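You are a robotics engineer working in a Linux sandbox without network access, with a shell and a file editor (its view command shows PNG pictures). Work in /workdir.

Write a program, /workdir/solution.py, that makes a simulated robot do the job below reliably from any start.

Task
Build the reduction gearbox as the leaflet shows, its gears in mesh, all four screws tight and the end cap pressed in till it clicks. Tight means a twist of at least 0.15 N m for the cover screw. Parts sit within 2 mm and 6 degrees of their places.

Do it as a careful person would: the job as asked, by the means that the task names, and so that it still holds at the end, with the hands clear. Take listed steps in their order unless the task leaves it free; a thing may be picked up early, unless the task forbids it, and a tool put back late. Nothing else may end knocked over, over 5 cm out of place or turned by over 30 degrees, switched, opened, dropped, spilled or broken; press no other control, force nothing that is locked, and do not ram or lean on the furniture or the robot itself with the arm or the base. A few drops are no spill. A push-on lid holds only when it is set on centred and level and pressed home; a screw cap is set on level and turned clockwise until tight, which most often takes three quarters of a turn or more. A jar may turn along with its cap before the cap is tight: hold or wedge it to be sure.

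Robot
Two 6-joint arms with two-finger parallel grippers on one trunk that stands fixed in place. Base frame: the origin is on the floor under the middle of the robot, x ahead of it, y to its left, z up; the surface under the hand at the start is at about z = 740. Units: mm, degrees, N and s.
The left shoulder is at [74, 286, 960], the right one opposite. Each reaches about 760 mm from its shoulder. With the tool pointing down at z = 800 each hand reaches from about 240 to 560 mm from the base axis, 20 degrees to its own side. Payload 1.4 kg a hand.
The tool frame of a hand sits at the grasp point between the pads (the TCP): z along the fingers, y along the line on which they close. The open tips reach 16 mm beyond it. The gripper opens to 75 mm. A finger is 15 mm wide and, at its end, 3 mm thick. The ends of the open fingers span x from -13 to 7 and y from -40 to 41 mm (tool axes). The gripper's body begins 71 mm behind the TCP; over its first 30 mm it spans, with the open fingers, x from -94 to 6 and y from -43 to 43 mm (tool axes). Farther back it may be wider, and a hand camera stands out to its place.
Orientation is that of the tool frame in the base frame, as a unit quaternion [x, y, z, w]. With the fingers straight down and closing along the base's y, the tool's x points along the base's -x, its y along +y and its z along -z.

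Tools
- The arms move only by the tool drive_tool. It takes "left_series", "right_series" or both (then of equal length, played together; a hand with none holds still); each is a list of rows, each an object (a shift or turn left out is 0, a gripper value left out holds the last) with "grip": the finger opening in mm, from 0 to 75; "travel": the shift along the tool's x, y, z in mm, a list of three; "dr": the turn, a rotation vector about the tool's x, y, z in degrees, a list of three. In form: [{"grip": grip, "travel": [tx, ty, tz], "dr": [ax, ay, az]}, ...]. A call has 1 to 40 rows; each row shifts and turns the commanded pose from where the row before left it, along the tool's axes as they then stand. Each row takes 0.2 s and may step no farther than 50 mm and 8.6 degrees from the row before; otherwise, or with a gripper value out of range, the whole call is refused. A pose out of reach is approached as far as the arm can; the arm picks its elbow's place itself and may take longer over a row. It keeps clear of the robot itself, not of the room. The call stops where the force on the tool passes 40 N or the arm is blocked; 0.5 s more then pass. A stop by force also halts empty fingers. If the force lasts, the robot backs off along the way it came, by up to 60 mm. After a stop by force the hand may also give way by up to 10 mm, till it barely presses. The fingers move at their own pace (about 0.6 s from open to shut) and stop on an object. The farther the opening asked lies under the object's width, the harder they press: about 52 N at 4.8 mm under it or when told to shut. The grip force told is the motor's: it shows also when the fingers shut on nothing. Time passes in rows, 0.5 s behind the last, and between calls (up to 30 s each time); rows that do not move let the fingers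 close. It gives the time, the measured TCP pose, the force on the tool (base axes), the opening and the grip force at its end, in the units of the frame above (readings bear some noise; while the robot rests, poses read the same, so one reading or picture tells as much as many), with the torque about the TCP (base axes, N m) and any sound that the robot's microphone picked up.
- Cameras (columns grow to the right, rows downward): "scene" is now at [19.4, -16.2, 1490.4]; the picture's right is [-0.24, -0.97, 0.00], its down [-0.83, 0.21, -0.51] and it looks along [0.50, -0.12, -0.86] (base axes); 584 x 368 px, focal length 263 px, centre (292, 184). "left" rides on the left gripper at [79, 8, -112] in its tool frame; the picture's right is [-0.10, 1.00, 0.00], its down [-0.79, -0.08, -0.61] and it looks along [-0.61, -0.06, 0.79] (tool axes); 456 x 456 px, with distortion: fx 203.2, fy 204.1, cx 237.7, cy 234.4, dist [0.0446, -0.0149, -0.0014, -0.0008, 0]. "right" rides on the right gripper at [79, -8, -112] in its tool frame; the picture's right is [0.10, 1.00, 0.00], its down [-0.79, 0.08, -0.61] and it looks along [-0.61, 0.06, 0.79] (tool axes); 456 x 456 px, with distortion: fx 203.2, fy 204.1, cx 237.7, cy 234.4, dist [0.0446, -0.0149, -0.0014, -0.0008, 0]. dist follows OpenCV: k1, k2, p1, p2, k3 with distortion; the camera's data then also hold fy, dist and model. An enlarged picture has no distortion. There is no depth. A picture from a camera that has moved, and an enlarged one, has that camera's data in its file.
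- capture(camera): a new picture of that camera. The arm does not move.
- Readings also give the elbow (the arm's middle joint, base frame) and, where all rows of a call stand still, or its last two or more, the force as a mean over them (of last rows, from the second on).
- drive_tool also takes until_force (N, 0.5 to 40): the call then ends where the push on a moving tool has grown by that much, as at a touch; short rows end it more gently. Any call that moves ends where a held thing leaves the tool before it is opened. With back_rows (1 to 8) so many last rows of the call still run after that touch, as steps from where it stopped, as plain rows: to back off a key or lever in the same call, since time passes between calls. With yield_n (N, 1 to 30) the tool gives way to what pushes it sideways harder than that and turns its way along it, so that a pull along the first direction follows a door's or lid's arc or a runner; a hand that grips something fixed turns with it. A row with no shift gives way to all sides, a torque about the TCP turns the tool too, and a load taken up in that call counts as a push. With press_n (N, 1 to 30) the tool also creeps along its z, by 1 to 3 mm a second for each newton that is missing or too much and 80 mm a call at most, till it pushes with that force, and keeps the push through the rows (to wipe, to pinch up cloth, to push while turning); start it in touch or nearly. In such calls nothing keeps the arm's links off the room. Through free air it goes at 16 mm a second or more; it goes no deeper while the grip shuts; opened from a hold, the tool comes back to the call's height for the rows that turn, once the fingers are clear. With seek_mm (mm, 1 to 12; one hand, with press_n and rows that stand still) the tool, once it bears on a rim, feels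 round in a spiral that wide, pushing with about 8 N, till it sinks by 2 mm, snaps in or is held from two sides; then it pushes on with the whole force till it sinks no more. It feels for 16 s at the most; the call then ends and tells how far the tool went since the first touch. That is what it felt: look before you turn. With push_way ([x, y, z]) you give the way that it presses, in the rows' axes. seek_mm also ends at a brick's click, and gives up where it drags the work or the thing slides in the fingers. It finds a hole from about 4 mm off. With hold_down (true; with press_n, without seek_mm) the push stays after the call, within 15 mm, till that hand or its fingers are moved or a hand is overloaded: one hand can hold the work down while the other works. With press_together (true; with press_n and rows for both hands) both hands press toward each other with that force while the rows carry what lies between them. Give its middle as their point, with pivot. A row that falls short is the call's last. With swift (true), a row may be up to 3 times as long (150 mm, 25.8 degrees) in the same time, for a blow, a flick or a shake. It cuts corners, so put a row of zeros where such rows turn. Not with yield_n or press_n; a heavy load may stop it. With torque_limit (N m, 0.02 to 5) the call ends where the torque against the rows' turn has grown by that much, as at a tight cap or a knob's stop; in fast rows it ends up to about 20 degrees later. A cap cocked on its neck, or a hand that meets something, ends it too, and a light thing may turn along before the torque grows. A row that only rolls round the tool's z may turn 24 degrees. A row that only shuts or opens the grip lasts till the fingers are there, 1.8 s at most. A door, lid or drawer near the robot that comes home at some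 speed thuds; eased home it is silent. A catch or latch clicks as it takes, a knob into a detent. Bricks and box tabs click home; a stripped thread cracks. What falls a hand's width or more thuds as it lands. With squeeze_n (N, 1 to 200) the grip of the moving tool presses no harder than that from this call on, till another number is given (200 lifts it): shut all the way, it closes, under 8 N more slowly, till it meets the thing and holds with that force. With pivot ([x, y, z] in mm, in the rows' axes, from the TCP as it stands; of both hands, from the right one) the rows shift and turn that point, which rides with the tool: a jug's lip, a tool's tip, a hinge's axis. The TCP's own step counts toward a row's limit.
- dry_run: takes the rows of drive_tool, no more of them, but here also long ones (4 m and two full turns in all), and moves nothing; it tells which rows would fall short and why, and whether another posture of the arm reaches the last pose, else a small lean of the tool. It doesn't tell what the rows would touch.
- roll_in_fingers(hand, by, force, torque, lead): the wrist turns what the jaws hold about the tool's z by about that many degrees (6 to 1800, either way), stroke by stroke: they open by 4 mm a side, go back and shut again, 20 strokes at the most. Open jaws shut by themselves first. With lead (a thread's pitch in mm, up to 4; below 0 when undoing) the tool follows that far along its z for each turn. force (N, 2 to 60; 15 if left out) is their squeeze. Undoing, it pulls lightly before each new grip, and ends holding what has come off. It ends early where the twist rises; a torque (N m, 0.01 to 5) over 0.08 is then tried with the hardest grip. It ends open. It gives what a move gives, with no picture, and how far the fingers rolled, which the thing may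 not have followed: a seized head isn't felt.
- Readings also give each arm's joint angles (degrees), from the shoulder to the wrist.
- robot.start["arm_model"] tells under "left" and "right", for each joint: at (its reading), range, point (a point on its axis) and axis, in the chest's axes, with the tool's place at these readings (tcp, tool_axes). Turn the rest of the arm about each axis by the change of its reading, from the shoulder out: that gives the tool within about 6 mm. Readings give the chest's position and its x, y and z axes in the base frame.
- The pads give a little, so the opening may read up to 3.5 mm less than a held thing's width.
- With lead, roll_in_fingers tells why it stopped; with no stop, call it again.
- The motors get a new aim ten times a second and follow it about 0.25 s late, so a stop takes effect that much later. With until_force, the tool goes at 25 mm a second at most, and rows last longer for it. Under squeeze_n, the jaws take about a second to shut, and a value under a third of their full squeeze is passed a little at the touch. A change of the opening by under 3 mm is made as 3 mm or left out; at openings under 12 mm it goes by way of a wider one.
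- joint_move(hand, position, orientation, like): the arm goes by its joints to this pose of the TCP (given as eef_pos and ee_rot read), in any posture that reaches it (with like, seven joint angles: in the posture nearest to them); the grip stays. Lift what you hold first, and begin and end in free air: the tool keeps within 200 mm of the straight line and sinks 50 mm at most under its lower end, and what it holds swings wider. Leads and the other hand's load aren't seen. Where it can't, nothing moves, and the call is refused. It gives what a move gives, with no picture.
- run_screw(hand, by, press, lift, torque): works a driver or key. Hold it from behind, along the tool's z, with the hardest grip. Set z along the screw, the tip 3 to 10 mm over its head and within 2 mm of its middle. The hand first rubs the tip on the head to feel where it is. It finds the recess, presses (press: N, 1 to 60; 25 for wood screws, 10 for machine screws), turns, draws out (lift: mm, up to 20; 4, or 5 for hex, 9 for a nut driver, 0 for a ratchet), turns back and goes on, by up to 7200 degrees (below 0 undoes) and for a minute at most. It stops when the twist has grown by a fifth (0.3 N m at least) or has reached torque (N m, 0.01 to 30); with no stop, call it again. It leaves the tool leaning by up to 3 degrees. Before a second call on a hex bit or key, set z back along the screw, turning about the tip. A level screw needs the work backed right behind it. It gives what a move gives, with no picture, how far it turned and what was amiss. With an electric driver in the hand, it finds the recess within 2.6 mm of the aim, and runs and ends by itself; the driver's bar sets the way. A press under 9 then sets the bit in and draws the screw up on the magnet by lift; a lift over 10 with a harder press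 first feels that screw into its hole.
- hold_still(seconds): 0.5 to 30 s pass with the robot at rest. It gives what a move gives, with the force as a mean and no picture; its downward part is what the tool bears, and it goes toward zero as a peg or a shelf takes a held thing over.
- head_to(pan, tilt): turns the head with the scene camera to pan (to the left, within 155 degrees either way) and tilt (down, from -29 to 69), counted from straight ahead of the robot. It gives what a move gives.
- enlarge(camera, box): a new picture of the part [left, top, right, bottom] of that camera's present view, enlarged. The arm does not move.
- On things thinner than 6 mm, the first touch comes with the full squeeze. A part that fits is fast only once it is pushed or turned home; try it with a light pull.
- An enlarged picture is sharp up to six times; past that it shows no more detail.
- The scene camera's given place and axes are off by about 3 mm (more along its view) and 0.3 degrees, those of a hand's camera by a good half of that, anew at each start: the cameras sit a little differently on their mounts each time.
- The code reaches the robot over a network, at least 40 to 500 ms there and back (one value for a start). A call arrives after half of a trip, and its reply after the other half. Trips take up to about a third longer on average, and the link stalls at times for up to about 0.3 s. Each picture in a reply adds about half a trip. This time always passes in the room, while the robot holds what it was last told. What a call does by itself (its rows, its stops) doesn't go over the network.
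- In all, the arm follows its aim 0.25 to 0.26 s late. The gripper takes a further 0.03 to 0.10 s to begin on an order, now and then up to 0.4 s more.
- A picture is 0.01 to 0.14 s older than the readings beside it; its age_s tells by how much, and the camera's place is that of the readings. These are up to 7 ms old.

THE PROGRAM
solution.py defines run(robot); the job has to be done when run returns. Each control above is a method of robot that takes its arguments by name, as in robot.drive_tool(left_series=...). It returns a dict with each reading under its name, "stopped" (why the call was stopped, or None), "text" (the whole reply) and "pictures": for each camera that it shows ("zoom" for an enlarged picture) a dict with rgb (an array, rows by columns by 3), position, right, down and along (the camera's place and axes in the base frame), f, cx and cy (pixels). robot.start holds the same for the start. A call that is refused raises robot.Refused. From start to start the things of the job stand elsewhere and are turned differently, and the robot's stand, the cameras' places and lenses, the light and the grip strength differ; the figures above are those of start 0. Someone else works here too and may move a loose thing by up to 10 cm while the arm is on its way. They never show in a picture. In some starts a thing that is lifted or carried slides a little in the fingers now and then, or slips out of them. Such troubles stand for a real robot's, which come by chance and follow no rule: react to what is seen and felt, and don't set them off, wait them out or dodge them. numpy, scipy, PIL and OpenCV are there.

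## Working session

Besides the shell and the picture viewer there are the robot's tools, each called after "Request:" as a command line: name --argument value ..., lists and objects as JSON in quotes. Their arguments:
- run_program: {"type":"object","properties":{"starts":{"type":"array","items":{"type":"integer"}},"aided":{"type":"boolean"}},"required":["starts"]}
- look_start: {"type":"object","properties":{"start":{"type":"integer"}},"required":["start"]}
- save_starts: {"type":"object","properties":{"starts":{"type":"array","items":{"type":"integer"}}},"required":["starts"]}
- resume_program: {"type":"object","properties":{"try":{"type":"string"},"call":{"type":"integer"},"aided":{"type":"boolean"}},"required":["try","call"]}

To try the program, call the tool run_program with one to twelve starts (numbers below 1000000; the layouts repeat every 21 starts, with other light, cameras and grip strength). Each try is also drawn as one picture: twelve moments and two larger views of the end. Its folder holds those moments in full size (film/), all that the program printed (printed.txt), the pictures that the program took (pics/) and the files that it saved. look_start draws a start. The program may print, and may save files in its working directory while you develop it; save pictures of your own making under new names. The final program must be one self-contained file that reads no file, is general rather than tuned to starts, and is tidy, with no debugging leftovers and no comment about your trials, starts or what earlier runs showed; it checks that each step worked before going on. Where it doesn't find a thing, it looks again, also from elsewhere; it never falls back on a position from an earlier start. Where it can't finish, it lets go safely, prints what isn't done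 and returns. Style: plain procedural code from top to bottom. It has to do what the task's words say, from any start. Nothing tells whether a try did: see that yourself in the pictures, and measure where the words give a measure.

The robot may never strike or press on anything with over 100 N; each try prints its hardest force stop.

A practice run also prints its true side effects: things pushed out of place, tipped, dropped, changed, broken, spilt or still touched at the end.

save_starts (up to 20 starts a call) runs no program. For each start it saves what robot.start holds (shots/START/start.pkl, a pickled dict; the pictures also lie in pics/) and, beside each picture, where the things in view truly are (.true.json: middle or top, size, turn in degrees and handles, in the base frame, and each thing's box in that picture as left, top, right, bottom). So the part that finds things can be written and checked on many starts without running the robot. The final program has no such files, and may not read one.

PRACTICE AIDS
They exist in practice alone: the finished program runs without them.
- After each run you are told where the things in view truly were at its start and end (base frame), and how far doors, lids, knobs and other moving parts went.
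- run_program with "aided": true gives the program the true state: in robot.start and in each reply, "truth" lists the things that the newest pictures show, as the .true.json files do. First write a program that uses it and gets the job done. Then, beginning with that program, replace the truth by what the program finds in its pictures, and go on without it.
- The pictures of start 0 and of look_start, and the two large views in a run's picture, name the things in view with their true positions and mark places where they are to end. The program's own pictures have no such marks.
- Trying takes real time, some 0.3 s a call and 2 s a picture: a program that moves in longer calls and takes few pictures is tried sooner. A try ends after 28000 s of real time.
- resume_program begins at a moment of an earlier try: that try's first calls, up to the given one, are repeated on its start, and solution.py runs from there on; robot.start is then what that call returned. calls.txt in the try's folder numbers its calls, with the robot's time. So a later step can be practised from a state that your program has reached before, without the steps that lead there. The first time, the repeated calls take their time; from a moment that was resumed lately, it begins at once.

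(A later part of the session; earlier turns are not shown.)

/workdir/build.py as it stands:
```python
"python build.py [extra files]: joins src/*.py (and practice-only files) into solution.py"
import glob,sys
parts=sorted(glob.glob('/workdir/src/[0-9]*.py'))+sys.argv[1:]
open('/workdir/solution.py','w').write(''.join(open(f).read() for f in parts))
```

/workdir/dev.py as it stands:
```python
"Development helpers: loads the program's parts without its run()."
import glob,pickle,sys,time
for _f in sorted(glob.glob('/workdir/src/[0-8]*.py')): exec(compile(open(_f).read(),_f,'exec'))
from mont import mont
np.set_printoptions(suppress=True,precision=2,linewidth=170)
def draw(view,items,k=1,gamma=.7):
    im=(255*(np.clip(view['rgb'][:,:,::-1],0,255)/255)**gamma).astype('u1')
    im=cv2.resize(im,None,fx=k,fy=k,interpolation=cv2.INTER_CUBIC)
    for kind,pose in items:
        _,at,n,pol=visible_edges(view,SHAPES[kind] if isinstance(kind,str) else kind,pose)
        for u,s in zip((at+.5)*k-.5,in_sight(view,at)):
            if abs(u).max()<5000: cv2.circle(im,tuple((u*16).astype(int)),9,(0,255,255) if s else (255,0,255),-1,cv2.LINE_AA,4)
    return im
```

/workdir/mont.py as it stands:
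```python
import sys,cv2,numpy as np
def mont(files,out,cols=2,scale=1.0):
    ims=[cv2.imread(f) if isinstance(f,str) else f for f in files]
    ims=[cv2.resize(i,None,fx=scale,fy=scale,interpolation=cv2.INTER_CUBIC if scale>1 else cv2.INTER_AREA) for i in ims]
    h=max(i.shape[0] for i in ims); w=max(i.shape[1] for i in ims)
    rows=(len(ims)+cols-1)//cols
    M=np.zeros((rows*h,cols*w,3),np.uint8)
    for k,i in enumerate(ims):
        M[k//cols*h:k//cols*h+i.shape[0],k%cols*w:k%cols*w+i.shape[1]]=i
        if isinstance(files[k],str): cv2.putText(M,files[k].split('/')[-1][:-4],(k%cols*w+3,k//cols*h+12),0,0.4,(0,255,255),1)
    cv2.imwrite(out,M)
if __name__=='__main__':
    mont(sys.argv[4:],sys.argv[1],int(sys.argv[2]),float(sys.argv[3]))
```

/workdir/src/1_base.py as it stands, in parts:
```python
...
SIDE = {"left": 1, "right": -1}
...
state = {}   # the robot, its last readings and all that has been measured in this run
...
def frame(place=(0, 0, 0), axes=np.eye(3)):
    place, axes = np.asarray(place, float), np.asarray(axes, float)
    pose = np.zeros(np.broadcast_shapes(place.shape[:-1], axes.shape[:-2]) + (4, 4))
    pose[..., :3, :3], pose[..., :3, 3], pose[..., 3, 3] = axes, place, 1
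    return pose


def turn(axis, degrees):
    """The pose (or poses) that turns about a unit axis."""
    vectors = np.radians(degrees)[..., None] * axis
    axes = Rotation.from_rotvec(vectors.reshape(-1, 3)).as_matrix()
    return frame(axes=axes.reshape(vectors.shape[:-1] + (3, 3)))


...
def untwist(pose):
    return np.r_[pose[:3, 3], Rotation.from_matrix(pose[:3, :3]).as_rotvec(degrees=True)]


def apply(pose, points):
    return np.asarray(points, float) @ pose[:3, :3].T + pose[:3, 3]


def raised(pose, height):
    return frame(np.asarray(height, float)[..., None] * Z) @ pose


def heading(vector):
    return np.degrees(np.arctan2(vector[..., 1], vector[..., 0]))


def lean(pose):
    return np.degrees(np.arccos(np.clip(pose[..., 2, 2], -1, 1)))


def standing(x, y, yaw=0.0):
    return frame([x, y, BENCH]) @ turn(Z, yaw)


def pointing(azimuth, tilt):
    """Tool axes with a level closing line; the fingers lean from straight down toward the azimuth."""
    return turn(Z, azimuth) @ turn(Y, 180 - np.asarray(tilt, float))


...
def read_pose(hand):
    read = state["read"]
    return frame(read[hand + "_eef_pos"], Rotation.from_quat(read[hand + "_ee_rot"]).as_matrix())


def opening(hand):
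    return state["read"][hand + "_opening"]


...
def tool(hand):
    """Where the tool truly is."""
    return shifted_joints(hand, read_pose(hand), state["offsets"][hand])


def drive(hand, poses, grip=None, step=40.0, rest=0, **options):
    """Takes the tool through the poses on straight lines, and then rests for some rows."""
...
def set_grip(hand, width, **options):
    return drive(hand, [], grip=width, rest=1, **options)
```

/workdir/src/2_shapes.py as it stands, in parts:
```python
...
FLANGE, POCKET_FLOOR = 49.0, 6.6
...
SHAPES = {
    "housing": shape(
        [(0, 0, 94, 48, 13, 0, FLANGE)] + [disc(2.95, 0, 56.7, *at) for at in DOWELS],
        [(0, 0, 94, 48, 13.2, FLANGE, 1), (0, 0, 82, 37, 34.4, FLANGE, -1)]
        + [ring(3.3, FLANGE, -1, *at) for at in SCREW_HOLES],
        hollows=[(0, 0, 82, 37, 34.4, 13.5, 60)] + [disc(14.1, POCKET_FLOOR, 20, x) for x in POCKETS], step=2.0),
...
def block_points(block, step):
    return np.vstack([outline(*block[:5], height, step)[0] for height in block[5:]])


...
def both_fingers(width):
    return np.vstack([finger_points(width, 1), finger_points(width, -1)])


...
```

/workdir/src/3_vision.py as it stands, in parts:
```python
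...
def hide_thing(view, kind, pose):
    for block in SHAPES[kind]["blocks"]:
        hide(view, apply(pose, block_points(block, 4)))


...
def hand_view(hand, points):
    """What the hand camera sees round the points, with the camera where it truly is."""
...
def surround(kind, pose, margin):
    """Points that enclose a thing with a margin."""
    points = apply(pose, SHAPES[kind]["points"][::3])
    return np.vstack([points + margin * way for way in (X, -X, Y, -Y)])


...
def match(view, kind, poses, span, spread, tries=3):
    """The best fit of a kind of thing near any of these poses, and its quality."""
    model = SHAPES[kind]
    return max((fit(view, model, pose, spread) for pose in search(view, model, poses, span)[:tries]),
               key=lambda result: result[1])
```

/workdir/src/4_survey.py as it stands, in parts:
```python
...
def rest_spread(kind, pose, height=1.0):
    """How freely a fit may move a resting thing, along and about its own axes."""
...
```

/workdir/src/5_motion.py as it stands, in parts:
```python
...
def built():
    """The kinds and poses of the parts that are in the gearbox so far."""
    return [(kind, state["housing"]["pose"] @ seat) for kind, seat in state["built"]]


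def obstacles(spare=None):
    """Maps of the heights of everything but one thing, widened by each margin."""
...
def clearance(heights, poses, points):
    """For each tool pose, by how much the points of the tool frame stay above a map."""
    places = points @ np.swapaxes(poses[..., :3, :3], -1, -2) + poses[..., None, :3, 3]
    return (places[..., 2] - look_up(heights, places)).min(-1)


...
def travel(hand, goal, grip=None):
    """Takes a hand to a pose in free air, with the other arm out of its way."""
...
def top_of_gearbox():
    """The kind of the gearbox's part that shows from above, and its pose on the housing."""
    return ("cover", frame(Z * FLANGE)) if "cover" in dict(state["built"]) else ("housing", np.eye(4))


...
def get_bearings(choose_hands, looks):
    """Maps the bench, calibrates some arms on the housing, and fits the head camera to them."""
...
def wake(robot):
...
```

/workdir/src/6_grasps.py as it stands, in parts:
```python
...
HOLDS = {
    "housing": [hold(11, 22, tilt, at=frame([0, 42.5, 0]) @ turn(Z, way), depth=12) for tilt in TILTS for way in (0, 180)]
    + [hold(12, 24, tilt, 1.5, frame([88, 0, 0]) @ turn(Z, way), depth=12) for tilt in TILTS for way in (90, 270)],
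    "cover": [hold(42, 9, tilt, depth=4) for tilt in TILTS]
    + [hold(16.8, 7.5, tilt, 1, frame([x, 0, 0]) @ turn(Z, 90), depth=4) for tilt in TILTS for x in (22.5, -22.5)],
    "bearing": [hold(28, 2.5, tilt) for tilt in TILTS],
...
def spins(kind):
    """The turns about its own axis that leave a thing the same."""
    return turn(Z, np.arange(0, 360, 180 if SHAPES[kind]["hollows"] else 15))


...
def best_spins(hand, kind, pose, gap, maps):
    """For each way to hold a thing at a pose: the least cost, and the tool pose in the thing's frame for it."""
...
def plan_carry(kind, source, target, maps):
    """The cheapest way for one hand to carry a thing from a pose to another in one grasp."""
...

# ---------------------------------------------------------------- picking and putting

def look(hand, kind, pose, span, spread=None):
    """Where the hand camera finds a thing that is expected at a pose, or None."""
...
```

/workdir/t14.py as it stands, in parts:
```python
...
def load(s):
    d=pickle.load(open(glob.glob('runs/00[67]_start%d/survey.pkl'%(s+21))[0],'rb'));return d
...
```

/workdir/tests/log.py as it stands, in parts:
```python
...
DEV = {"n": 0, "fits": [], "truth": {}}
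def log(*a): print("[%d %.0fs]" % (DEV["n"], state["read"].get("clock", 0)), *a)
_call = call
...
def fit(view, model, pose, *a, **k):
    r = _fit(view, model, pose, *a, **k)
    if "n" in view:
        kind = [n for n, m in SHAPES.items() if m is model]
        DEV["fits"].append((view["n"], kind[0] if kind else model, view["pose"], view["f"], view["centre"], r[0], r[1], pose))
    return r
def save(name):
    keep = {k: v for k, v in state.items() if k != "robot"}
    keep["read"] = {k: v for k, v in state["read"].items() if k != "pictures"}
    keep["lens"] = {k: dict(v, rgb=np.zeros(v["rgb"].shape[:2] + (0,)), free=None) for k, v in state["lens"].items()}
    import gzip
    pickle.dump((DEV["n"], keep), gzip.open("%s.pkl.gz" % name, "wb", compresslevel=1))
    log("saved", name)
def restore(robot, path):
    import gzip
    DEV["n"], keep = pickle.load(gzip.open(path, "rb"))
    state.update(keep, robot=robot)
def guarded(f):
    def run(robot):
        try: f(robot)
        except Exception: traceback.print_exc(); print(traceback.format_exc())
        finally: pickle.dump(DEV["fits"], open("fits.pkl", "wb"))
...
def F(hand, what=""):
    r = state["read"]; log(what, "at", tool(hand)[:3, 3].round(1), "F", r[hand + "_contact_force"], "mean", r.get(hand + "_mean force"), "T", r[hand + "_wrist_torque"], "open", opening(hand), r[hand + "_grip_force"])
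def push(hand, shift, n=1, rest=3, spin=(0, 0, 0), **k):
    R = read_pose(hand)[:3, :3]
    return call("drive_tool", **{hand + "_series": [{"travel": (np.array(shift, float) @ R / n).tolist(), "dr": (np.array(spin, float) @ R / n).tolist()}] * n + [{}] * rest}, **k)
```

Request:
resume_program --try "011_start23" --call 18

```text
start 23: the program ran to its end; ended at 92 s after 27 calls; force stops 0; side effects: none; picture: runs/012_start23/film.png
truly, at the start (base frame, mm): gearbox housing middle [499.0, 4.0, 769.0], turned -90.0 degrees; sealed bearing middle [356.0, -37.0, 744.0], turned -177.0 degrees; sealed bearing middle [471.0, 348.0, 744.0], turned 59.0 degrees; sealed bearing middle [603.0, 122.0, 744.0], turned -168.0 degrees; sealed bearing middle [413.0, 320.0, 744.0], turned 167.0 degrees; sealed bearing middle [456.0, 142.0, 744.0], turned -127.0 degrees; sealed bearing middle [388.0, 78.0, 744.0], turned 67.0 degrees; output shaft middle [394.0, 400.0, 780.0], turned 21.0 degrees; cluster gear shaft middle [612.0, -16.0, 768.0], turned -22.0 degrees; input pinion shaft middle [427.0, 246.0, 780.0], turned 84.0 degrees; gearbox cover middle [719.0, -311.0, 749.0], turned -176.0 degrees; end cap middle [470.0, -126.0, 746.0], turned -100.0 degrees; cover screw middle [556.0, -136.0, 745.0], turned -12.0 degrees; cover screw middle [400.0, -228.0, 756.0], turned -90.0 degrees; cover screw middle [400.0, -272.0, 756.0], turned -90.0 degrees; cover screw middle [330.0, -384.0, 745.0], turned -168.0 degrees
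truly, at the end (base frame, mm): gearbox housing middle [434.0, -19.0, 769.0], turned -72.0 degrees; sealed bearing middle [356.0, -37.0, 744.0], turned -177.0 degrees; sealed bearing middle [471.0, 348.0, 744.0], turned 59.0 degrees; sealed bearing middle [603.0, 122.0, 744.0], turned -168.0 degrees; sealed bearing middle [413.0, 320.0, 744.0], turned 167.0 degrees; sealed bearing middle [456.0, 142.0, 744.0], turned -127.0 degrees; sealed bearing middle [366.0, 76.0, 744.0], turned 54.0 degrees; output shaft middle [394.0, 400.0, 780.0], turned 21.0 degrees; cluster gear shaft middle [612.0, -16.0, 768.0], turned -22.0 degrees; input pinion shaft middle [427.0, 246.0, 780.0], turned 84.0 degrees; gearbox cover middle [719.0, -311.0, 749.0], turned -176.0 degrees; end cap middle [470.0, -126.0, 746.0], turned -100.0 degrees
[24 56s] True
[24 56s] gripped at [459.3   4.6 778.3] F [2.4, 0.7, 1.5] mean [2.37, 0.84, 1.36] T [-0.4, 0.82, 0.05] open 11.1 49.7
[24 56s] saved gripped
[25 58s] pull at [457.8   5.7 778.2] F [9.4, 0.8, 1.9] mean [9.18, 2.01, 1.12] T [-0.08, 0.89, -0.03] open 11.3 50.0
[26 60s] pull at [456.7   5.7 778.2] F [11.8, 2.7, -0.4] mean [12.06, 2.84, -0.11] T [-0.19, 1.26, -0.04] open 11.9 50.1
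[27 62s] pull at [455.3   5.8 778.1] F [14.3, 2.2, -0.3] mean [16.2, 2.82, -0.08] T [-0.07, 1.54, 0.03] open 12.7 49.7
[28 64s] pull at [449.8   6.2 778.5] F [17.3, 2.5, -1.3] mean [16.83, 2.75, -1.0] T [-0.11, 1.68, 0.05] open 13.2 49.8
[29 66s] pull at [441.6   5.5 778.6] F [14.8, 2.1, -1.2] mean [15.8, 2.27, -1.27] T [0.1, 1.31, -0.01] open 13.2 49.7
[30 66s] slip [-16.96   9.63   3.52   6.74   0.94   1.91] pose [477.96 -12.28 745.94   1.2    0.15  91.7 ]
[31 69s] up at [431.8   4.3 780.3] F [10.8, 1.7, -9.1] mean [10.18, 1.39, -8.79] T [0.07, 1.14, 0.05] open 11.9 50.7
[32 71s] pull at [424.7   3.2 780.7] F [12.9, 2.1, -7.5] mean [13.97, 3.05, -7.26] T [0.08, 1.18, 0.08] open 11.9 50.0
[33 73s] pull at [417.    3.  780.9] F [13.9, 1.6, -8.8] mean [13.93, 2.19, -7.52] T [0.16, 1.14, 0.06] open 11.9 50.1
[34 75s] pull at [408.2   2.1 781. ] F [13.7, 3.7, -8.9] mean [14.37, 3.04, -8.45] T [0.03, 1.16, 0.03] open 11.9 50.0
[36 78s] side at [404.8  -1.3 781. ] F [11.1, 8.8, -9.0] mean [12.1, 8.86, -10.11] T [-0.43, 1.13, 0.11] open 11.9 50.0
[37 80s] side at [402.2  -7.4 781.1] F [8.1, 9.3, -11.0] mean [9.32, 9.08, -11.31] T [-0.39, 0.74, 0.11] open 11.6 50.6
[38 82s] side at [398.6 -14.7 781.2] F [7.1, 9.7, -11.9] mean [8.78, 10.62, -12.57] T [-0.2, 0.67, 0.22] open 11.3 50.3
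[40 84s] spin at [394.8 -21.9 781.6] F [-2.0, 1.9, -15.2] mean [-2.42, 1.42, -12.21] T [0.28, -0.14, -0.7] open 11.1 50.3
[41 86s] spin at [394.5 -27.5 782.1] F [-3.3, -1.0, -11.2] mean [-3.88, -0.56, -10.84] T [0.19, -0.26, -0.97] open 11.6 50.0
[42 88s] spin at [395.  -31.8 782.7] F [-0.8, -3.4, -9.3] mean [-2.75, -3.98, -9.45] T [0.25, 0.06, -1.23] open 12.7 50.2
```

```bash
cd /workdir; cat > tests/a.py <<'E'
@guarded
def run(robot):
    restore(robot, "/workdir/runs/011_start23/cal1.pkl.gz")
    H = state["housing"]; hand = "right"
    T = frame(apply(H["pose"], [-45, 0, 90])) @ pointing(55, 10)
    travel(hand, T, grip=75)
    Hp = look(hand, "housing", H["pose"], 15, (8, 8, 8, 2, 2, 4))
    R0 = read_pose(hand); T0 = tool(hand); cmd = np.zeros(3)
    log("goal miss", untwist(T0 @ inv(T))[3:], T0[:3, 3] - T[:3, 3])
    A = T[:3, 1]; B = np.cross(A, Z)
    def step(s, rest=0, pic=True, **k):
        nonlocal cmd
        d = s[0] * B + s[1] * A + s[2] * Z; cmd = cmd + s
        push(hand, d, int(norm(d) / 10) + 1, rest, **k)
        M = np.array([B, A, Z]); rd = M @ (tool(hand)[:3, 3] - T0[:3, 3]); o = ""
        if pic:
            view = hand_view(hand, surround("housing", Hp, 6)); p, q = fit(view, SHAPES["housing"], Hp, (8, 8, 8, 2, 2, 4)); p, q = fit(view, SHAPES["housing"], p, (8, 8, 8, 2, 2, 4))
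            true = Hp @ inv(p) @ tool(hand); o = "true-read %s rot %s q %.2f" % (M @ (true[:3, 3] - tool(hand)[:3, 3]), M @ untwist(Hp @ inv(p))[3:], q)
        log("step", s, "read-cmd", rd - cmd, "rot", M @ untwist(tool(hand) @ inv(T0))[3:], o, "F", M @ state["read"][hand + "_contact_force"])
    for ax in np.eye(3):
        for m in (1, 1, 2, 4, -1, -1, -2, -4):
            step(ax * m)
    step(Z * 30); step(-Z * 30); step(Z * 0, 5); step(Z * 30); step(-Z * 30, until_force=20); step(Z * 0, 5); step(Z * 30, 3); step(-Z * 30, 3)
E
python build.py tests/log.py tests/a.py; python -c "import solution"
```

```text
(no output)
```

Request:
resume_program --try "011_start23" --call 18

```text
start 23: the program ran to its end; ended at 118 s after 66 calls; force stops 0; side effects: none; picture: runs/013_start23/film.png
truly, at the start (base frame, mm): gearbox housing middle [499.0, 4.0, 769.0], turned -90.0 degrees; sealed bearing middle [356.0, -37.0, 744.0], turned -177.0 degrees; sealed bearing middle [471.0, 348.0, 744.0], turned 59.0 degrees; sealed bearing middle [603.0, 122.0, 744.0], turned -168.0 degrees; sealed bearing middle [413.0, 320.0, 744.0], turned 167.0 degrees; sealed bearing middle [456.0, 142.0, 744.0], turned -127.0 degrees; sealed bearing middle [388.0, 78.0, 744.0], turned 67.0 degrees; output shaft middle [394.0, 400.0, 780.0], turned 21.0 degrees; cluster gear shaft middle [612.0, -16.0, 768.0], turned -22.0 degrees; input pinion shaft middle [427.0, 246.0, 780.0], turned 84.0 degrees; gearbox cover middle [719.0, -311.0, 749.0], turned -176.0 degrees; end cap middle [470.0, -126.0, 746.0], turned -100.0 degrees; cover screw middle [556.0, -136.0, 745.0], turned -12.0 degrees; cover screw middle [400.0, -228.0, 756.0], turned -90.0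 degrees; cover screw middle [400.0, -272.0, 756.0], turned -90.0 degrees; cover screw middle [330.0, -384.0, 745.0], turned -168.0 degrees
truly, at the end (base frame, mm): gearbox housing middle [499.0, 4.0, 769.0], turned -90.0 degrees; sealed bearing middle [356.0, -37.0, 744.0], turned -177.0 degrees; sealed bearing middle [471.0, 348.0, 744.0], turned 59.0 degrees; sealed bearing middle [603.0, 122.0, 744.0], turned -168.0 degrees; sealed bearing middle [413.0, 320.0, 744.0], turned 167.0 degrees; sealed bearing middle [456.0, 142.0, 744.0], turned -127.0 degrees; sealed bearing middle [388.0, 78.0, 744.0], turned 67.0 degrees; output shaft middle [394.0, 400.0, 780.0], turned 21.0 degrees; cluster gear shaft middle [612.0, -16.0, 768.0], turned -22.0 degrees; input pinion shaft middle [427.0, 246.0, 780.0], turned 84.0 degrees; gearbox cover middle [719.0, -311.0, 749.0], turned -176.0 degrees; end cap middle [470.0, -126.0, 746.0], turned -100.0 degrees; cover screw middle [556.0, -136.0, 745.0], turned -12.0 degrees; red hex key middle [490.0, -340.0, 796.0], turned -90.0 degrees; leaflet middle [836.0, 130.0, 873.0], turned -94.0 degrees
.46] rot [0.18 0.11 0.02] q 0.88 F [-5.46  2.04  0.4 ]
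[56 82s] step [0. 0. 1.] read-cmd [0.62 0.18 0.72] rot [-0.12 -0.2   0.14] true-read [-0.9  -0.29 -0.83] rot [ 0.25  0.3  -0.17] q 0.89 F [ 5.97 -2.78  0.2 ]
[58 84s] step [0. 0. 2.] read-cmd [-0.17  0.25 -0.99] rot [-0.05 -0.1  -0.01] true-read [-0.29 -0.29 -0.11] rot [ 0.2   0.25 -0.03] q 0.89 F [-0.49  0.88 -0.3 ]
[60 86s] step [0. 0. 4.] read-cmd [ 0.22  0.25 -0.58] rot [-0.17 -0.05  0.14] true-read [-0.03 -0.77  0.57] rot [ 0.38  0.1  -0.12] q 0.89 F [-3.96  1.99 -0.4 ]
[62 88s] step [-0. -0. -1.] read-cmd [-0.4   0.43 -0.6 ] rot [-0.01 -0.    0.15] true-read [-0.72 -0.54 -0.81] rot [ 0.22  0.26 -0.13] q 0.89 F [ 9.36 -4.31 -0.2 ]
[64 90s] step [-0. -0. -1.] read-cmd [-1.22 -0.   -1.59] rot [-0.11  0.06  0.09] true-read [ 0.32 -0.23  0.86] rot [ 0.28  0.16 -0.09] q 0.89 F [-6.7   3.12 -1.2 ]
[66 92s] step [-0. -0. -2.] read-cmd [-0.33  0.49  0.2 ] rot [-0.01  0.    0.1 ] true-read [-0.4  -0.81  0.3 ] rot [ 0.14  0.14 -0.11] q 0.88 F [ 2.76 -0.63  0.3 ]
[68 94s] step [-0. -0. -4.] read-cmd [0.44 0.07 0.62] rot [-0.22 -0.15  0.13] true-read [-0.12 -0.89  0.71] rot [ 0.27  0.08 -0.14] q 0.88 F [-8.17  4.17  0.8 ]
[70 97s] step [ 0.  0. 30.] read-cmd [ 0.3   0.27 -0.05] rot [-0.18 -0.04  0.24] true-read [ 0.18 -1.35  1.34] rot [ 0.28  0.11 -0.21] q 0.93 F [-6.9   3.23 -0.4 ]
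[72 99s] step [ -0.  -0. -30.] read-cmd [0.12 0.2  0.51] rot [-0.11  0.05  0.14] true-read [-0.41 -0.86  0.22] rot [ 0.33  0.09 -0.11] q 0.89 F [ 0.75 -1.43  0.7 ]
[74 102s] step [0. 0. 0.] read-cmd [0.06 0.28 0.51] rot [-0.11  0.05  0.14] true-read [-0.38 -0.86  0.08] rot [ 0.22  0.08 -0.17] q 0.89 F [ 1.1 -0.7  0.1]
[76 105s] step [ 0.  0. 30.] read-cmd [-0.07  0.26  0.54] rot [-0.17 -0.05  0.14] true-read [ 0.26 -1.37  1.08] rot [ 0.36  0.17 -0.11] q 0.93 F [-5.2   3.07  0.  ]
[78 108s] step [ -0.  -0. -30.] read-cmd [-0.03  0.22  0.3 ] rot [-0.01 -0.    0.15] true-read [-0.32 -0.81  0.16] rot [ 0.07  0.09 -0.19] q 0.88 F [-3.83  1.47 -0.2 ]
[80 111s] step [0. 0. 0.] read-cmd [-0.03  0.22  0.4 ] rot [-0.01 -0.    0.15] true-read [-0.33 -0.87  0.08] rot [ 0.11  0.09 -0.17] q 0.89 F [-2.13  0.95 -0.2 ]
[82 114s] step [ 0.  0. 30.] read-cmd [-0.06 -0.1   0.35] rot [-0.17 -0.05  0.14] true-read [ 0.46 -1.13  0.59] rot [ 0.27  0.14 -0.13] q 0.94 F [-3.19  1.06  0.  ]
[84 117s] step [ -0.  -0. -30.] read-cmd [-0.44 -0.07 -0.9 ] rot [-0.05  0.16  0.1 ] true-read [-0.44 -0.48 -0.18] rot [ 0.23  0.09 -0.11] q 0.88 F [ 3.56 -2.64 -0.3 ]
```

```bash
cd /workdir; head -20 runs/013_start23/printed.txt | cut -c1-170
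```

```text
[20 47s] goal miss [-0.1  -0.05 -0.31] [ 0.   -0.61  1.11]
[22 49s] step [1. 0. 0.] read-cmd [ 0.13 -0.19  0.42] rot [-0.17 -0.05  0.14] true-read [ 0.08 -0.56  0.68] rot [ 0.3   0.01 -0.12] q 0.89 F [-9.23  4.64 -0.5 ]
[24 51s] step [1. 0. 0.] read-cmd [ 0.23 -0.17  0.13] rot [-0.22 -0.15  0.13] true-read [-0.17 -0.99  0.51] rot [ 0.38  0.11 -0.1 ] q 0.89 F [-3.02  2.04 -0.6 ]
[26 53s] step [2. 0. 0.] read-cmd [ 0.16 -0.44  0.34] rot [-0.22 -0.15  0.13] true-read [-0.44 -1.44  0.11] rot [ 0.35  0.07 -0.09] q 0.90 F [ 0.88  0.49 -1.2 ]
[28 55s] step [4. 0. 0.] read-cmd [-0.07 -0.46 -0.26] rot [-0.02 -0.    0.26] true-read [-1.49 -2.46 -0.99] rot [ 0.27  0.19 -0.29] q 0.88 F [ 6.61 -2.82 -1.  ]
[30 57s] step [-1. -0. -0.] read-cmd [-0.28 -0.17 -0.56] rot [-0.12  0.05  0.25] true-read [-1.09 -2.45 -0.99] rot [ 0.56  0.29 -0.26] q 0.88 F [ 7.19 -3.64 -0.7 ]
[32 59s] step [-1. -0. -0.] read-cmd [-0.24 -0.58 -1.27] rot [-0.11  0.06  0.09] true-read [-0.6  -1.8  -0.31] rot [ 0.52  0.27 -0.1 ] q 0.90 F [ 3.8  -1.24 -0.6 ]
[34 61s] step [-2. -0. -0.] read-cmd [-0.78  0.01 -0.88] rot [-0.11  0.06  0.09] true-read [-0.43 -1.27 -0.54] rot [ 0.41  0.25 -0.12] q 0.89 F [ 6.12 -1.94  0.4 ]
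[36 63s] step [-4. -0. -0.] read-cmd [-0.91  0.24 -1.1 ] rot [-0.1   0.05 -0.01] true-read [-0.15  0.09 -0.57] rot [0.24 0.16 0.04] q 0.88 F [ 5.92 -2.69 -0.1 ]
[38 64s] step [0. 1. 0.] read-cmd [-0.81 -0.2  -1.3 ] rot [-0.11  0.06  0.09] true-read [-0.29 -0.45 -0.32] rot [ 0.19  0.12 -0.08] q 0.89 F [ 2.83 -0.21  0.1 ]
[40 66s] step [0. 1. 0.] read-cmd [-1.12 -0.07 -1.3 ] rot [-0.12  0.05  0.25] true-read [-0.72 -1.27 -0.21] rot [ 0.21  0.14 -0.24] q 0.88 F [ 2.85 -0.93  0.4 ]
[42 68s] step [0. 2. 0.] read-cmd [-0.51 -0.66 -0.41] rot [-0.02 -0.    0.26] true-read [-1.4  -2.21 -0.5 ] rot [ 0.12  0.12 -0.36] q 0.88 F [ 8.27 -3.61 -1.6 ]
[44 70s] step [0. 4. 0.] read-cmd [-0.93 -0.04 -1.93] rot [0.09 0.19 0.27] true-read [-1.41 -2.31  0.09] rot [ 0.12  0.13 -0.37] q 0.88 F [ 3.65 -2.94 -1.1 ]
[46 72s] step [-0. -1. -0.] read-cmd [-0.99  1.04 -2.03] rot [0.09 0.19 0.27] true-read [-1.31 -2.32  0.24] rot [ 0.14  0.13 -0.35] q 0.88 F [ 4.5  -1.37  0.7 ]
[48 74s] step [-0. -1. -0.] read-cmd [-0.45  0.58 -0.41] rot [-0.01 -0.01  0.15] true-read [-0.65 -1.32  0.5 ] rot [ 0.15  0.09 -0.22] q 0.88 F [-2.08  0.01 -0.2 ]
[50 76s] step [-0. -2. -0.] read-cmd [0.23 0.73 0.01] rot [-0.12 -0.21  0.14] true-read [ 0.14 -0.26  0.95] rot [ 0.27  0.16 -0.11] q 0.89 F [-6.65  2.18 -0.7 ]
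[52 78s] step [-0. -4. -0.] read-cmd [0.28 0.82 1.02] rot [-0.12 -0.21  0.14] true-read [ 0.1  -0.13  0.68] rot [ 0.22  0.13 -0.14] q 0.88 F [-4.63  2.25 -0.1 ]
[54 80s] step [0. 0. 1.] read-cmd [ 0.08 -0.3   1.12] rot [-0.16 -0.3  -0.02] true-read [0.13 0.08 0.46] rot [0.18 0.11 0.02] q 0.88 F [-5.46  2.04  0.4 ]
[56 82s] step [0. 0. 1.] read-cmd [0.62 0.18 0.72] rot [-0.12 -0.2   0.14] true-read [-0.9  -0.29 -0.83] rot [ 0.25  0.3  -0.17] q 0.89 F [ 5.97 -2.78  0.2 ]
[58 84s] step [0. 0. 2.] read-cmd [-0.17  0.25 -0.99] rot [-0.05 -0.1  -0.01] true-read [-0.29 -0.29 -0.11] rot [ 0.2   0.25 -0.03] q 0.89 F [-0.49  0.88 -0.3 ]
```

```bash
cd /workdir; python - <<'E'
s=open('src/6_grasps.py').read()
a=s.index('# ---------------------------------------------------------------- picking and putting')
s=s[:a]+'''# ---------------------------------------------------------------- looking with the hand camera

def holding(hand):
    """The kind of the thing in a hand, and its pose."""
    thing, grasp = state["held"][hand]
    return thing["kind"], tool(hand) @ inv(grasp)


def look(hand, kind, pose, span, spread=None, before=()):
    """Where the hand camera finds a thing that is expected at a pose behind others, or None."""
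    view = hand_view(hand, surround(kind, pose, span + 4))
    for other in before:
        hide_thing(view, *other)
    spread = spread or rest_spread(kind, pose, height=4)
    pose, _ = match(view, kind, [pose], span, spread)
    pose, quality = fit(view, SHAPES[kind], pose, spread, reaches=(5, 3, 2.5))
    return pose if quality > 0.45 else None


def look_in_hand(hand):
    """Measures how the thing sits in the fingers. Tells whether it is there."""
    kind, pose = holding(hand)
    seen = look(hand, kind, pose, 5, (2, 2, 2, 3, 3, 1.5 if SHAPES[kind]["hollows"] else 0.01))
    if seen is not None:
        state["held"][hand] = state["held"][hand][0], inv(seen) @ tool(hand)
    return seen is not None


def look_at_gearbox(hand, span):
    """The housing's pose as a hand camera sees it now, or None."""
    kind, seat = top_of_gearbox()
    before = [(other, pose) for other, pose in built() if other in ("output", "pinion", "cap", "screw")]
    before += [holding(hand)] if state["held"][hand] else []
    seen = look(hand, kind, state["housing"]["pose"] @ seat, span, (6, 6, 5, 1.2, 1.2, 2), before)
    if seen is None:
        return None
    seen = seen @ inv(seat)
    state["housing"]["pose"] = standing(*apply(seen, Z * FLANGE)[:2], heading(seen[:3, 0]))
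    return seen


# ---------------------------------------------------------------- picking and putting

def top_of(kind, pose):
    return max(apply(pose, block_points(block, 3))[:, 2].max() for block in SHAPES[kind]["blocks"])


def pick(thing, plan):
    """Grasps a thing. Tells whether the fingers have closed on it."""
    hand, kind, grasp, pose = plan["hand"], thing["kind"], plan["grasp"], thing["pose"]
    above = top_of(kind, pose) - apply(pose @ grasp, both_fingers(0))[:, 2].min()
    travel(hand, raised(pose @ grasp, above + 35), grip=plan["width"] + 2 * plan["gap"])
    for span in (24, 6, 4):
        pose = look(hand, kind, pose, span)
        if pose is None:
            return False
        goal = raised(pose @ grasp, above + 6)
        if span < 24 and norm((goal - tool(hand))[:2, 3]) < 1.5:
            break
        drive(hand, [goal], rest=1)
    drive(hand, [pose @ grasp], step=10, rest=1)
    set_grip(hand, 0)
    state["held"][hand] = thing, inv(pose) @ tool(hand)
    return abs(opening(hand) - plan["width"] + 1) < 3


def align(hand, seat, height, tolerance=0.7, looks=4):
    """Brings the held thing to a height over its seat in the gearbox. Gives the tool's pose for the seat."""
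    for count in range(looks):
        housing = look_at_gearbox(hand, 6)
        if housing is None:
            return None
        seated = housing @ seat @ state["held"][hand][1]
        goal = housing @ raised(seat, height) @ state["held"][hand][1]
        miss = (goal @ inv(state["held"][hand][1]) - holding(hand)[1])[:3, 3]
        log("  miss", miss, untwist(goal @ inv(tool(hand)))[3:])
        if count == looks - 1 or norm(miss[:2]) < tolerance and abs(miss[2]) < 3:
            return seated
        drive(hand, [goal], step=12, rest=1)
'''
open('src/6_grasps.py','w').write(s)
E
cat >> tests/log.py <<'E'
def rel(pose, H=None):
    H = state["housing"]["pose"] if H is None else H
    p = inv(H) @ pose
    return "%s lean %.1f" % (p[:3, 3].round(2), lean(p))
_look = look
def look(hand, kind, pose, *a, **k):
    r = _look(hand, kind, pose, *a, **k)
    log(" look", kind, "q %.2f" % DEV["fits"][-1][6], None if r is None else untwist(inv(pose) @ r))
    return r
E
cat > tests/a.py <<'E'
def fetch(kind, seat):
    H = state["housing"]
    plans = [(plan_carry(kind, t["pose"], H["pose"] @ seat, obstacles(t)), t) for t in state["things"] if t["kind"] == kind]
    plan, thing = min(plans, key=lambda p: p[0]["cost"]); hand = plan["hand"]
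    log("PLAN", kind, hand, "%.2f" % plan["cost"], "tilt %.0f" % (180 - lean(plan["grasp"])), thing["pose"][:3, 3])
    seat = inv(H["pose"]) @ plan["target"]
    log("picked", pick(thing, plan), opening(hand), untwist(inv(plan["grasp"]) @ state["held"][hand][1]))
    return hand, thing, seat, plan
def bring(hand, seat, up):
    H = state["housing"]
    travel(hand, raised(H["pose"] @ seat @ state["held"][hand][1], up))
    log("in hand", look_in_hand(hand), opening(hand))
    look_at_gearbox(hand, 20)
def let_go(hand, thing, seat, width, up):
    set_grip(hand, width + 5); state["held"][hand] = None
    state["things"] = [t for t in state["things"] if t is not thing]; state["built"].append((thing["kind"], seat))
    drive(hand, [raised(tool(hand), up)], step=15, rest=1)
def check(hand, kind, seat):
    Hs = look_at_gearbox(hand, 6)
    if Hs is None: return
    p = look(hand, kind, Hs @ seat, 5, (2, 2, 4, 5, 5, .01))
    if p is not None: log("RESULT", kind, rel(p, Hs), "want", seat[:3, 3])
@guarded
def run(robot):
    wake(robot)
    log(get_bearings(lambda: list(SIDE), 4)); save("cal")
    for x in (0, 45, -45):
        hand, thing, seat, plan = fetch("bearing", frame([x, 0, POCKET_FLOOR]))
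        bring(hand, seat, 62)
        align(hand, seat, 55, 2, 2)
        S = align(hand, seat, 10)
        drive(hand, [raised(S, 2.5)], step=4, rest=2); F(hand, "down"); log("part at", rel(holding(hand)[1]))
        let_go(hand, thing, seat, 28, 60); check(hand, "bearing", seat)
    save("bearings")
    for kind, x in (("output", 45), ("cluster", 0), ("pinion", -45)):
        hand, thing, seat, plan = fetch(kind, frame([x, 0, POCKET_FLOOR]))
        bring(hand, seat, 62)
        align(hand, seat, 55, 2, 2)
        S = align(hand, seat, 16)
        save("over_" + kind)
        drive(hand, [raised(S, -2)], step=4, rest=2); F(hand, "down"); log("part at", rel(holding(hand)[1]))
        if kind != "output":
            for a in (14, -14, 0):
                drive(hand, [S @ inv(state["held"][hand][1]) @ turn(Z, a) @ frame(-2 * Z) @ state["held"][hand][1]], rest=1); F(hand, "turn"); log("part at", rel(holding(hand)[1]))
        let_go(hand, thing, seat, plan["width"] + 4, 50); check(hand, kind, seat)
    save("shafts")
E
python build.py tests/log.py tests/a.py; python -c "import solution"
```

```text
(no output)
```

Request:
run_program --starts '[35,39]'

```text
start 35: the program ran to its end; ended at 172 s after 75 calls; force stops 0; side effects: none; picture: runs/014_start35/film.png
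truly, at the start (base frame, mm): gearbox housing middle [380.0, 93.0, 769.0], turned -89.0 degrees; sealed bearing middle [548.0, 143.0, 744.0], turned -41.0 degrees; sealed bearing middle [486.0, 18.0, 744.0], turned 74.0 degrees; sealed bearing middle [468.0, 260.0, 744.0], turned -33.0 degrees; sealed bearing middle [485.0, 69.0, 744.0], turned -78.0 degrees; sealed bearing middle [384.0, 322.0, 744.0], turned 75.0 degrees; sealed bearing middle [604.0, 133.0, 744.0], turned 98.0 degrees; output shaft middle [427.0, 492.0, 780.0], turned -99.0 degrees; cluster gear shaft middle [694.0, 418.0, 768.0], turned -47.0 degrees; input pinion shaft middle [655.0, 193.0, 780.0], turned 80.0 degrees; gearbox cover middle [655.0, -59.0, 749.0], turned 86.0 degrees; end cap middle [559.0, -78.0, 746.0], turned 104.0 degrees; cover screw middle [480.0, -106.0, 745.0], turned 100.0 degrees; cover screw middle [349.0, -87.0, 745.0], turned -67.0 degrees; cover screw middle [330.0, -143.0, 745.0], turned -93.0 degrees; cover screw middle [532.0, -210.0, 745.0], turned 166.0 degrees
truly, at the end (base frame, mm): gearbox housing middle [380.0, 93.0, 769.0], turned -89.0 degrees; sealed bearing middle [382.0, 134.0, 757.0], turned 173.0 degrees; sealed bearing middle [486.0, 18.0, 744.0], turned 74.0 degrees; sealed bearing middle [468.0, 260.0, 744.0], turned -33.0 degrees; sealed bearing middle [485.0, 69.0, 744.0], turned -78.0 degrees; sealed bearing middle [380.0, 93.0, 751.0], turned 173.0 degrees; sealed bearing middle [604.0, 133.0, 744.0], turned 98.0 degrees; output shaft middle [427.0, 492.0, 780.0], turned -99.0 degrees; cluster gear shaft middle [694.0, 418.0, 768.0], turned -47.0 degrees; input pinion shaft middle [655.0, 193.0, 780.0], turned 80.0 degrees; gearbox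 cover middle [655.0, -59.0, 749.0], turned 86.0 degrees; end cap middle [559.0, -78.0, 746.0], turned 104.0 degrees; cover screw middle [480.0, -106.0, 745.0], turned 100.0 degrees; cover screw middle [349.0, -87.0, 745.0], turned -67.0 degrees; cover screw middle [330.0, -143.0, 745.0], turned -93.0 degrees; cover screw middle [532.0, -210.0, 745.0], turned 166.0 degrees
bearing left inf tilt 0 [544.31 155.36 740.  ]
[55 138s]  look bearing q 0.91 [-0.98  0.76 -4.79 -0.04  0.07  0.  ]
[57 140s]  look bearing q 0.95 [-0.11  0.16  0.91  0.12 -0.09 -0.  ]
[59 143s] picked True 26.5 [ 0.38  1.49 -0.5   0.39 -0.16 -0.13]
[61 151s]  look bearing q 0.77 [ 0.75 -1.08 -0.63  0.68 -0.38  0.  ]
[61 151s] in hand True 26.5
[62 151s]  look housing q 0.89 [ 0.96  0.87 -0.18  2.1  -0.19  0.19]
[63 151s]  look housing q 0.85 [ 0.2   2.03 -0.16  2.36 -0.26  0.01]
[63 151s]   miss [ 4.41 -0.37 -3.97] [0.94 2.5  0.6 ]
[65 154s]  look housing q 0.87 [ 0.73  2.12 -0.96  1.91 -0.39  0.03]
[65 154s]   miss [-1.09  1.24 -1.37] [ 0.23 -0.13 -0.07]
[66 154s]  look housing q 0.91 [ 0.42  1.29 -0.92  1.17 -0.35  0.02]
[66 154s]   miss [ -2.49   1.58 -46.33] [ 0.22 -0.87 -0.06]
[68 157s]  look housing q 0.89 [ 0.32 -0.49 -0.67 -1.45 -0.27 -0.11]
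[68 157s]   miss [ 0.63 -0.01 -1.26] [ 0.41 -3.17 -0.17]
[69 160s] down at [376.7 143.2 770.5] F [1.5, -0.4, 7.0] mean [1.93, -1.05, 6.99] T [0.36, 0.08, -0.05] open 26.5 50.0
[69 160s] part at [41.75 -3.76 10.85] lean 2.3
[72 164s]  look housing q 0.85 [-1.37  0.64 -0.26  2.08 -0.33 -0.02]
[73 164s]  look bearing q 0.33 None
[73 164s] PLAN bearing left inf tilt 0 [600.71 146.45 740.  ]
[75 171s]  look bearing q 0.00 None
Traceback (most recent call last):
  File "solution.py", line 1079, in run
    try: f(robot)
         ~^^^^^^^
  File "solution.py", line 1124, in run
    hand, thing, seat, plan = fetch("bearing", frame([x, 0, POCKET_FLOOR]))
                              ~~~~~^^^^^^^^^^^^^^^^^^^^^^^^^^^^^^^^^^^^^^^^
  File "solution.py", line 1103, in fetch
    log("picked", pick(thing, plan), opening(hand), untwist(inv(plan["grasp"]) @ state["held"][hand][1]))
                                                                                 ~~~~~~~~~~~~~~~~~~~^^^
TypeError: 'NoneType' object is not subscriptable
Traceback (most recent call last):
  File "solution.py", line 1079, in run
    try: f(robot)
         ~^^^^^^^
  File "solution.py", line 1124, in run
    hand, thing, seat, plan = fetch("bearing", frame([x, 0, POCKET_FLOOR]))
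                              ~~~~~^^^^^^^^^^^^^^^^^^^^^^^^^^^^^^^^^^^^^^^^
  File "solution.py", line 1103, in fetch
    log("picked", pick(thing, plan), opening(hand), untwist(inv(plan["grasp"]) @ state["held"][hand][1]))
                                                                                 ~~~~~~~~~~~~~~~~~~~^^^
TypeError: 'NoneType' object is not subscriptable

start 39: the program ran to its end; ended at 160 s after 83 calls; force stops 0; side effects: none; picture: runs/014_start39/film.png
truly, at the start (base frame, mm): gearbox housing middle [359.0, -50.0, 769.0], turned 128.0 degrees; sealed bearing middle [465.0, 222.0, 744.0], turned -69.0 degrees; sealed bearing middle [299.0, 315.0, 744.0], turned -117.0 degrees; sealed bearing middle [295.0, 384.0, 744.0], turned -148.0 degrees; sealed bearing middle [378.0, 386.0, 744.0], turned 60.0 degrees; sealed bearing middle [384.0, 148.0, 744.0], turned 145.0 degrees; sealed bearing middle [642.0, 399.0, 744.0], turned 16.0 degrees; output shaft middle [381.0, 244.0, 780.0], turned -155.0 degrees; cluster gear shaft middle [634.0, 269.0, 768.0], turned -78.0 degrees; input pinion shaft middle [445.0, 470.0, 780.0], turned 155.0 degrees; gearbox cover middle [611.0, -375.0, 749.0], turned 95.0 degrees; end cap middle [526.0, -17.0, 746.0], turned -105.0 degrees; cover screw middle [530.0, -82.0, 745.0], turned -116.0 degrees; cover screw middle [471.0, -219.0, 745.0], turned -135.0 degrees; cover screw middle [350.0, -272.0, 756.0], turned -90.0 degrees; cover screw middle [594.0, -236.0, 745.0], turned 118.0 degrees
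truly, at the end (base frame, mm): gearbox housing middle [359.0, -50.0, 769.0], turned 128.0 degrees; sealed bearing middle [465.0, 222.0, 744.0], turned -69.0 degrees; sealed bearing middle [299.0, 315.0, 744.0], turned -117.0 degrees; sealed bearing middle [332.0, -14.0, 751.0], turned -103.0 degrees; sealed bearing middle [333.0, -48.0, 758.0], turned 125.0 degrees; sealed bearing middle [384.0, 148.0, 744.0], turned 145.0 degrees; output shaft middle [381.0, 244.0, 780.0], turned -155.0 degrees; cluster gear shaft middle [634.0, 269.0, 768.0], turned -78.0 degrees; input pinion shaft middle [445.0, 470.0, 780.0], turned 155.0 degrees; gearbox cover middle [611.0, -375.0, 749.0], turned 95.0 degrees; end cap middle [526.0, -17.0, 746.0], turned -105.0 degrees; cover screw middle [530.0, -82.0, 745.0], turned -116.0 degrees; cover screw middle [471.0, -219.0, 745.0], turned -135.0 degrees; cover screw middle [594.0, -236.0, 745.0], turned 118.0 degrees; red hex key middle [440.0, -340.0, 796.0], turned -90.0 degrees; carton of paper wipes middle [905.0, 620.0, 780.0], turned -85.0 degrees
64  0.71 -0.15  0.23 -0.23  0.05]
[67 138s]  look housing q 0.90 [ 0.21  0.25 -0.16  0.28 -0.23  0.06]
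[67 138s]   miss [ 39.11   6.23 -18.55] [ 1.4   1.92 57.36]
[69 140s]  look housing q 0.90 [ 0.1  -0.31 -0.8   0.1  -0.38 -0.02]
[69 140s]   miss [ 38.84   6.11 -18.77] [ 1.41  1.7  57.35]
[70 140s]  look housing q 0.89 [ 0.37  0.13 -0.81  0.12 -0.3  -0.03]
[70 140s]   miss [ 38.55   6.36 -63.84] [ 1.32  1.71 57.31]
[72 143s]  look housing q 0.89 [-0.11  1.27 -0.25  0.2  -0.16 -0.12]
[72 143s]   miss [ 37.     4.7  -62.86] [ 1.37  1.66 56.87]
[74 144s]  look housing q 0.89 [ 0.35 -0.71 -0.78  0.26 -0.34  0.01]
[74 144s]   miss [ 36.94   4.07 -62.27] [ 1.53  1.48 56.89]
[76 146s]  look housing q 0.91 [ 0.5  -0.03 -0.95  0.17 -0.24  0.15]
[76 146s]   miss [ 36.09   3.12 -61.56] [ 1.32  1.44 56.47]
[77 149s] down at [308.2 -14.8 829.3] F [1.9, -2.6, -0.4] mean [-0.48, -0.08, 7.19] T [0.06, -0.04, -0.03] open 26.4 60.0
[77 149s] part at [62.94 18.33 71.04] lean 1.9
[80 152s]  look housing q 0.86 [ 0.91  0.47 -0.67  0.27 -0.34 -0.05]
[81 152s]  look bearing q 1.00 [ 1.33 -1.93 -6.66 -0.14  0.09  0.  ]
[81 152s] RESULT bearing [45.78 -2.2  -0.06] lean 0.2 want [45.   0.   6.6]
[81 152s] PLAN bearing left inf tilt 0 [663.16 381.9  740.  ]
[83 159s]  look bearing q 0.00 None
Traceback (most recent call last):
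  File "solution.py", line 1079, in run
    try: f(robot)
         ~^^^^^^^
  File "solution.py", line 1124, in run
    hand, thing, seat, plan = fetch("bearing", frame([x, 0, POCKET_FLOOR]))
                              ~~~~~^^^^^^^^^^^^^^^^^^^^^^^^^^^^^^^^^^^^^^^^
  File "solution.py", line 1103, in fetch
    log("picked", pick(thing, plan), opening(hand), untwist(inv(plan["grasp"]) @ state["held"][hand][1]))
                                                                                 ~~~~~~~~~~~~~~~~~~~^^^
TypeError: 'NoneType' object is not subscriptable
Traceback (most recent call last):
  File "solution.py", line 1079, in run
    try: f(robot)
         ~^^^^^^^
  File "solution.py", line 1124, in run
    hand, thing, seat, plan = fetch("bearing", frame([x, 0, POCKET_FLOOR]))
                              ~~~~~^^^^^^^^^^^^^^^^^^^^^^^^^^^^^^^^^^^^^^^^
  File "solution.py", line 1103, in fetch
    log("picked", pick(thing, plan), opening(hand), untwist(inv(plan["grasp"]) @ state["held"][hand][1]))
                                                                                 ~~~~~~~~~~~~~~~~~~~^^^
TypeError: 'NoneType' object is not subscriptable
```

```bash
cd /workdir; python - <<'E'
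s=open('tests/log.py').read()
s=s.replace('''def log(*a): print("[%d %.0fs]" % (DEV["n"], state["read"].get("clock", 0)), *a)''','''def log(*a): print("[%d %.0fs]" % (DEV["n"], state["read"].get("clock", 0)), *a, file=open("log.txt", "a"))''')
s=s.replace("traceback.print_exc(); print(traceback.format_exc())","log(traceback.format_exc()); print(traceback.format_exc()[-300:])")
open('tests/log.py','w').write(s)
s=open('dev.py').read()
s+='''
import gzip
def log(*a): print(*a)
def load_state(p):
    n,k=pickle.load(gzip.open(glob.glob('/workdir/runs/'+p.replace('_','_start',1)+'.pkl.gz')[0],'rb'));state.update(k);return n
'''
open('dev.py','w').write(s)
E
head -24 runs/014_start35/printed.txt | cut -c1-150; cat > t17.py <<'E'
from dev import *
load_state('014_35/cal');H=state['housing'];t=time.time();maps=obstacles();print(time.time()-t)
for x in (0,45,-45):
  for h in SIDE:
    t=time.time();print(x,h,best_spins(h,'bearing',H['pose']@frame([x,0,6.6]),2.5,maps)[0],time.time()-t)
for w in HOLDS['bearing']:
    P=H['pose']@frame([45,0,6.6])@spins('bearing')@w['pose']
    print(clearance(maps[1],P,both_fingers(33)).round(0)[:13])
E
python t17.py
```

```text
[30 75s] True
[30 75s] saved cal
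[30 75s] PLAN bearing left inf tilt 0 [376.13 331.46 740.  ]
[33 102s]  look bearing q 0.89 [-0.15  2.47 -5.16  0.19 -0.19 -0.  ]
[35 104s]  look bearing q 0.89 [-0.21  0.56  2.11  0.18  0.07  0.  ]
[37 108s] picked True 26.5 [-0.02  0.05  0.27 -0.16 -0.16  0.09]
[39 112s]  look bearing q 0.82 [-0.28 -0.05 -0.96  0.23 -0.03  0.  ]
[39 112s] in hand True 26.5
[40 112s]  look housing q 0.73 [ 1.45  0.71 -0.76 -0.3  -0.12 -0.11]
[41 112s]  look housing q 0.71 [ 0.06 -0.55 -0.91 -0.79 -0.09  0.03]
[41 112s]   miss [-0.72  0.69 -5.35] [-0.11 -1.12  0.54]
[43 115s]  look housing q 0.69 [-0.61  0.03 -0.39 -0.09 -0.19 -0.04]
[43 115s]   miss [ 0.46 -1.02  0.42] [ 0.02  0.51 -0.31]
[44 115s]  look housing q 0.70 [ 0.16 -0.41 -0.45 -0.65 -0.21 -0.  ]
[44 115s]   miss [  0.69  -0.86 -44.64] [ 0.06 -0.05 -0.31]
[46 119s]  look housing q 0.61 [-0.78 -0.06 -0.91 -0.69 -0.16 -0.12]
[46 119s]   miss [-0.7  -0.55 -0.53] [ 0.09  0.   -0.43]
[48 121s]  look housing q 0.74 [ 0.56 -0.5  -0.49 -1.   -0.22 -0.04]
[48 121s]   miss [0.2  0.13 1.17] [ 0.08 -0.07  0.09]
[49 123s] down at [376.4 101.4 769.2] F [0.7, 0.3, 2.7] mean [0.48, 0.06, 2.06] T [0.04, 0.06, 0.0] open 26.5 49.6
[49 123s] part at [-0.37 -1.27 10.02] lean 1.1
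[52 127s]  look housing q 0.66 [ 0.   -0.76 -0.76 -0.05 -0.55  0.1 ]
[53 127s]  look bearing q 0.76 [ 3.77 -0.06 -6.96  0.6  -1.87 -0.  ]
[53 127s] RESULT bearing [ 3.77 -0.06 -0.36] lean 2.0 want [-0.   0.   6.6]
0.2121107578277588
0 left [inf inf inf inf inf inf inf] 0.05158066749572754
0 right [inf inf inf inf inf inf inf] 0.045203208923339844
45 left [inf inf inf inf inf inf inf] 0.05145835876464844
45 right [inf inf inf inf inf inf inf] 0.03849911689758301
-45 left [inf inf inf inf inf inf inf] 0.04992389678955078
-45 right [inf inf inf inf inf inf inf] 0.048195838928222656
[ -6.  -6.  -6. -14. -14. -14.  -6.  -6. -14. -14. -14.  -4.  -4.]
[-4. -4. -4. -4. -4. -4. -4. -4. -4. -4. -4. -4. -4.]
[-4. -4. -4. -4. -4. -4. -4. -4. -4. -4. -4. -4. -4.]
[-4. -4. -4. -4. -4. -4. -4. -4. -4. -4. -4. -4. -4.]
[-4. -4. -6. -6. -6. -6. -6. -6. -6. -6. -6. -6. -6.]
[-4. -4. -9. -9. -9. -9. -9. -9. -9. -9. -9. -9. -9.]
[-19. -19. -19. -19. -19. -21. -21. -19. -19. -21. -19.  -7.  -4.]
```

```bash
cd /workdir; python show.py 014_35 33 35 39 41 48 53 62 68
```

```text
(no output)
```

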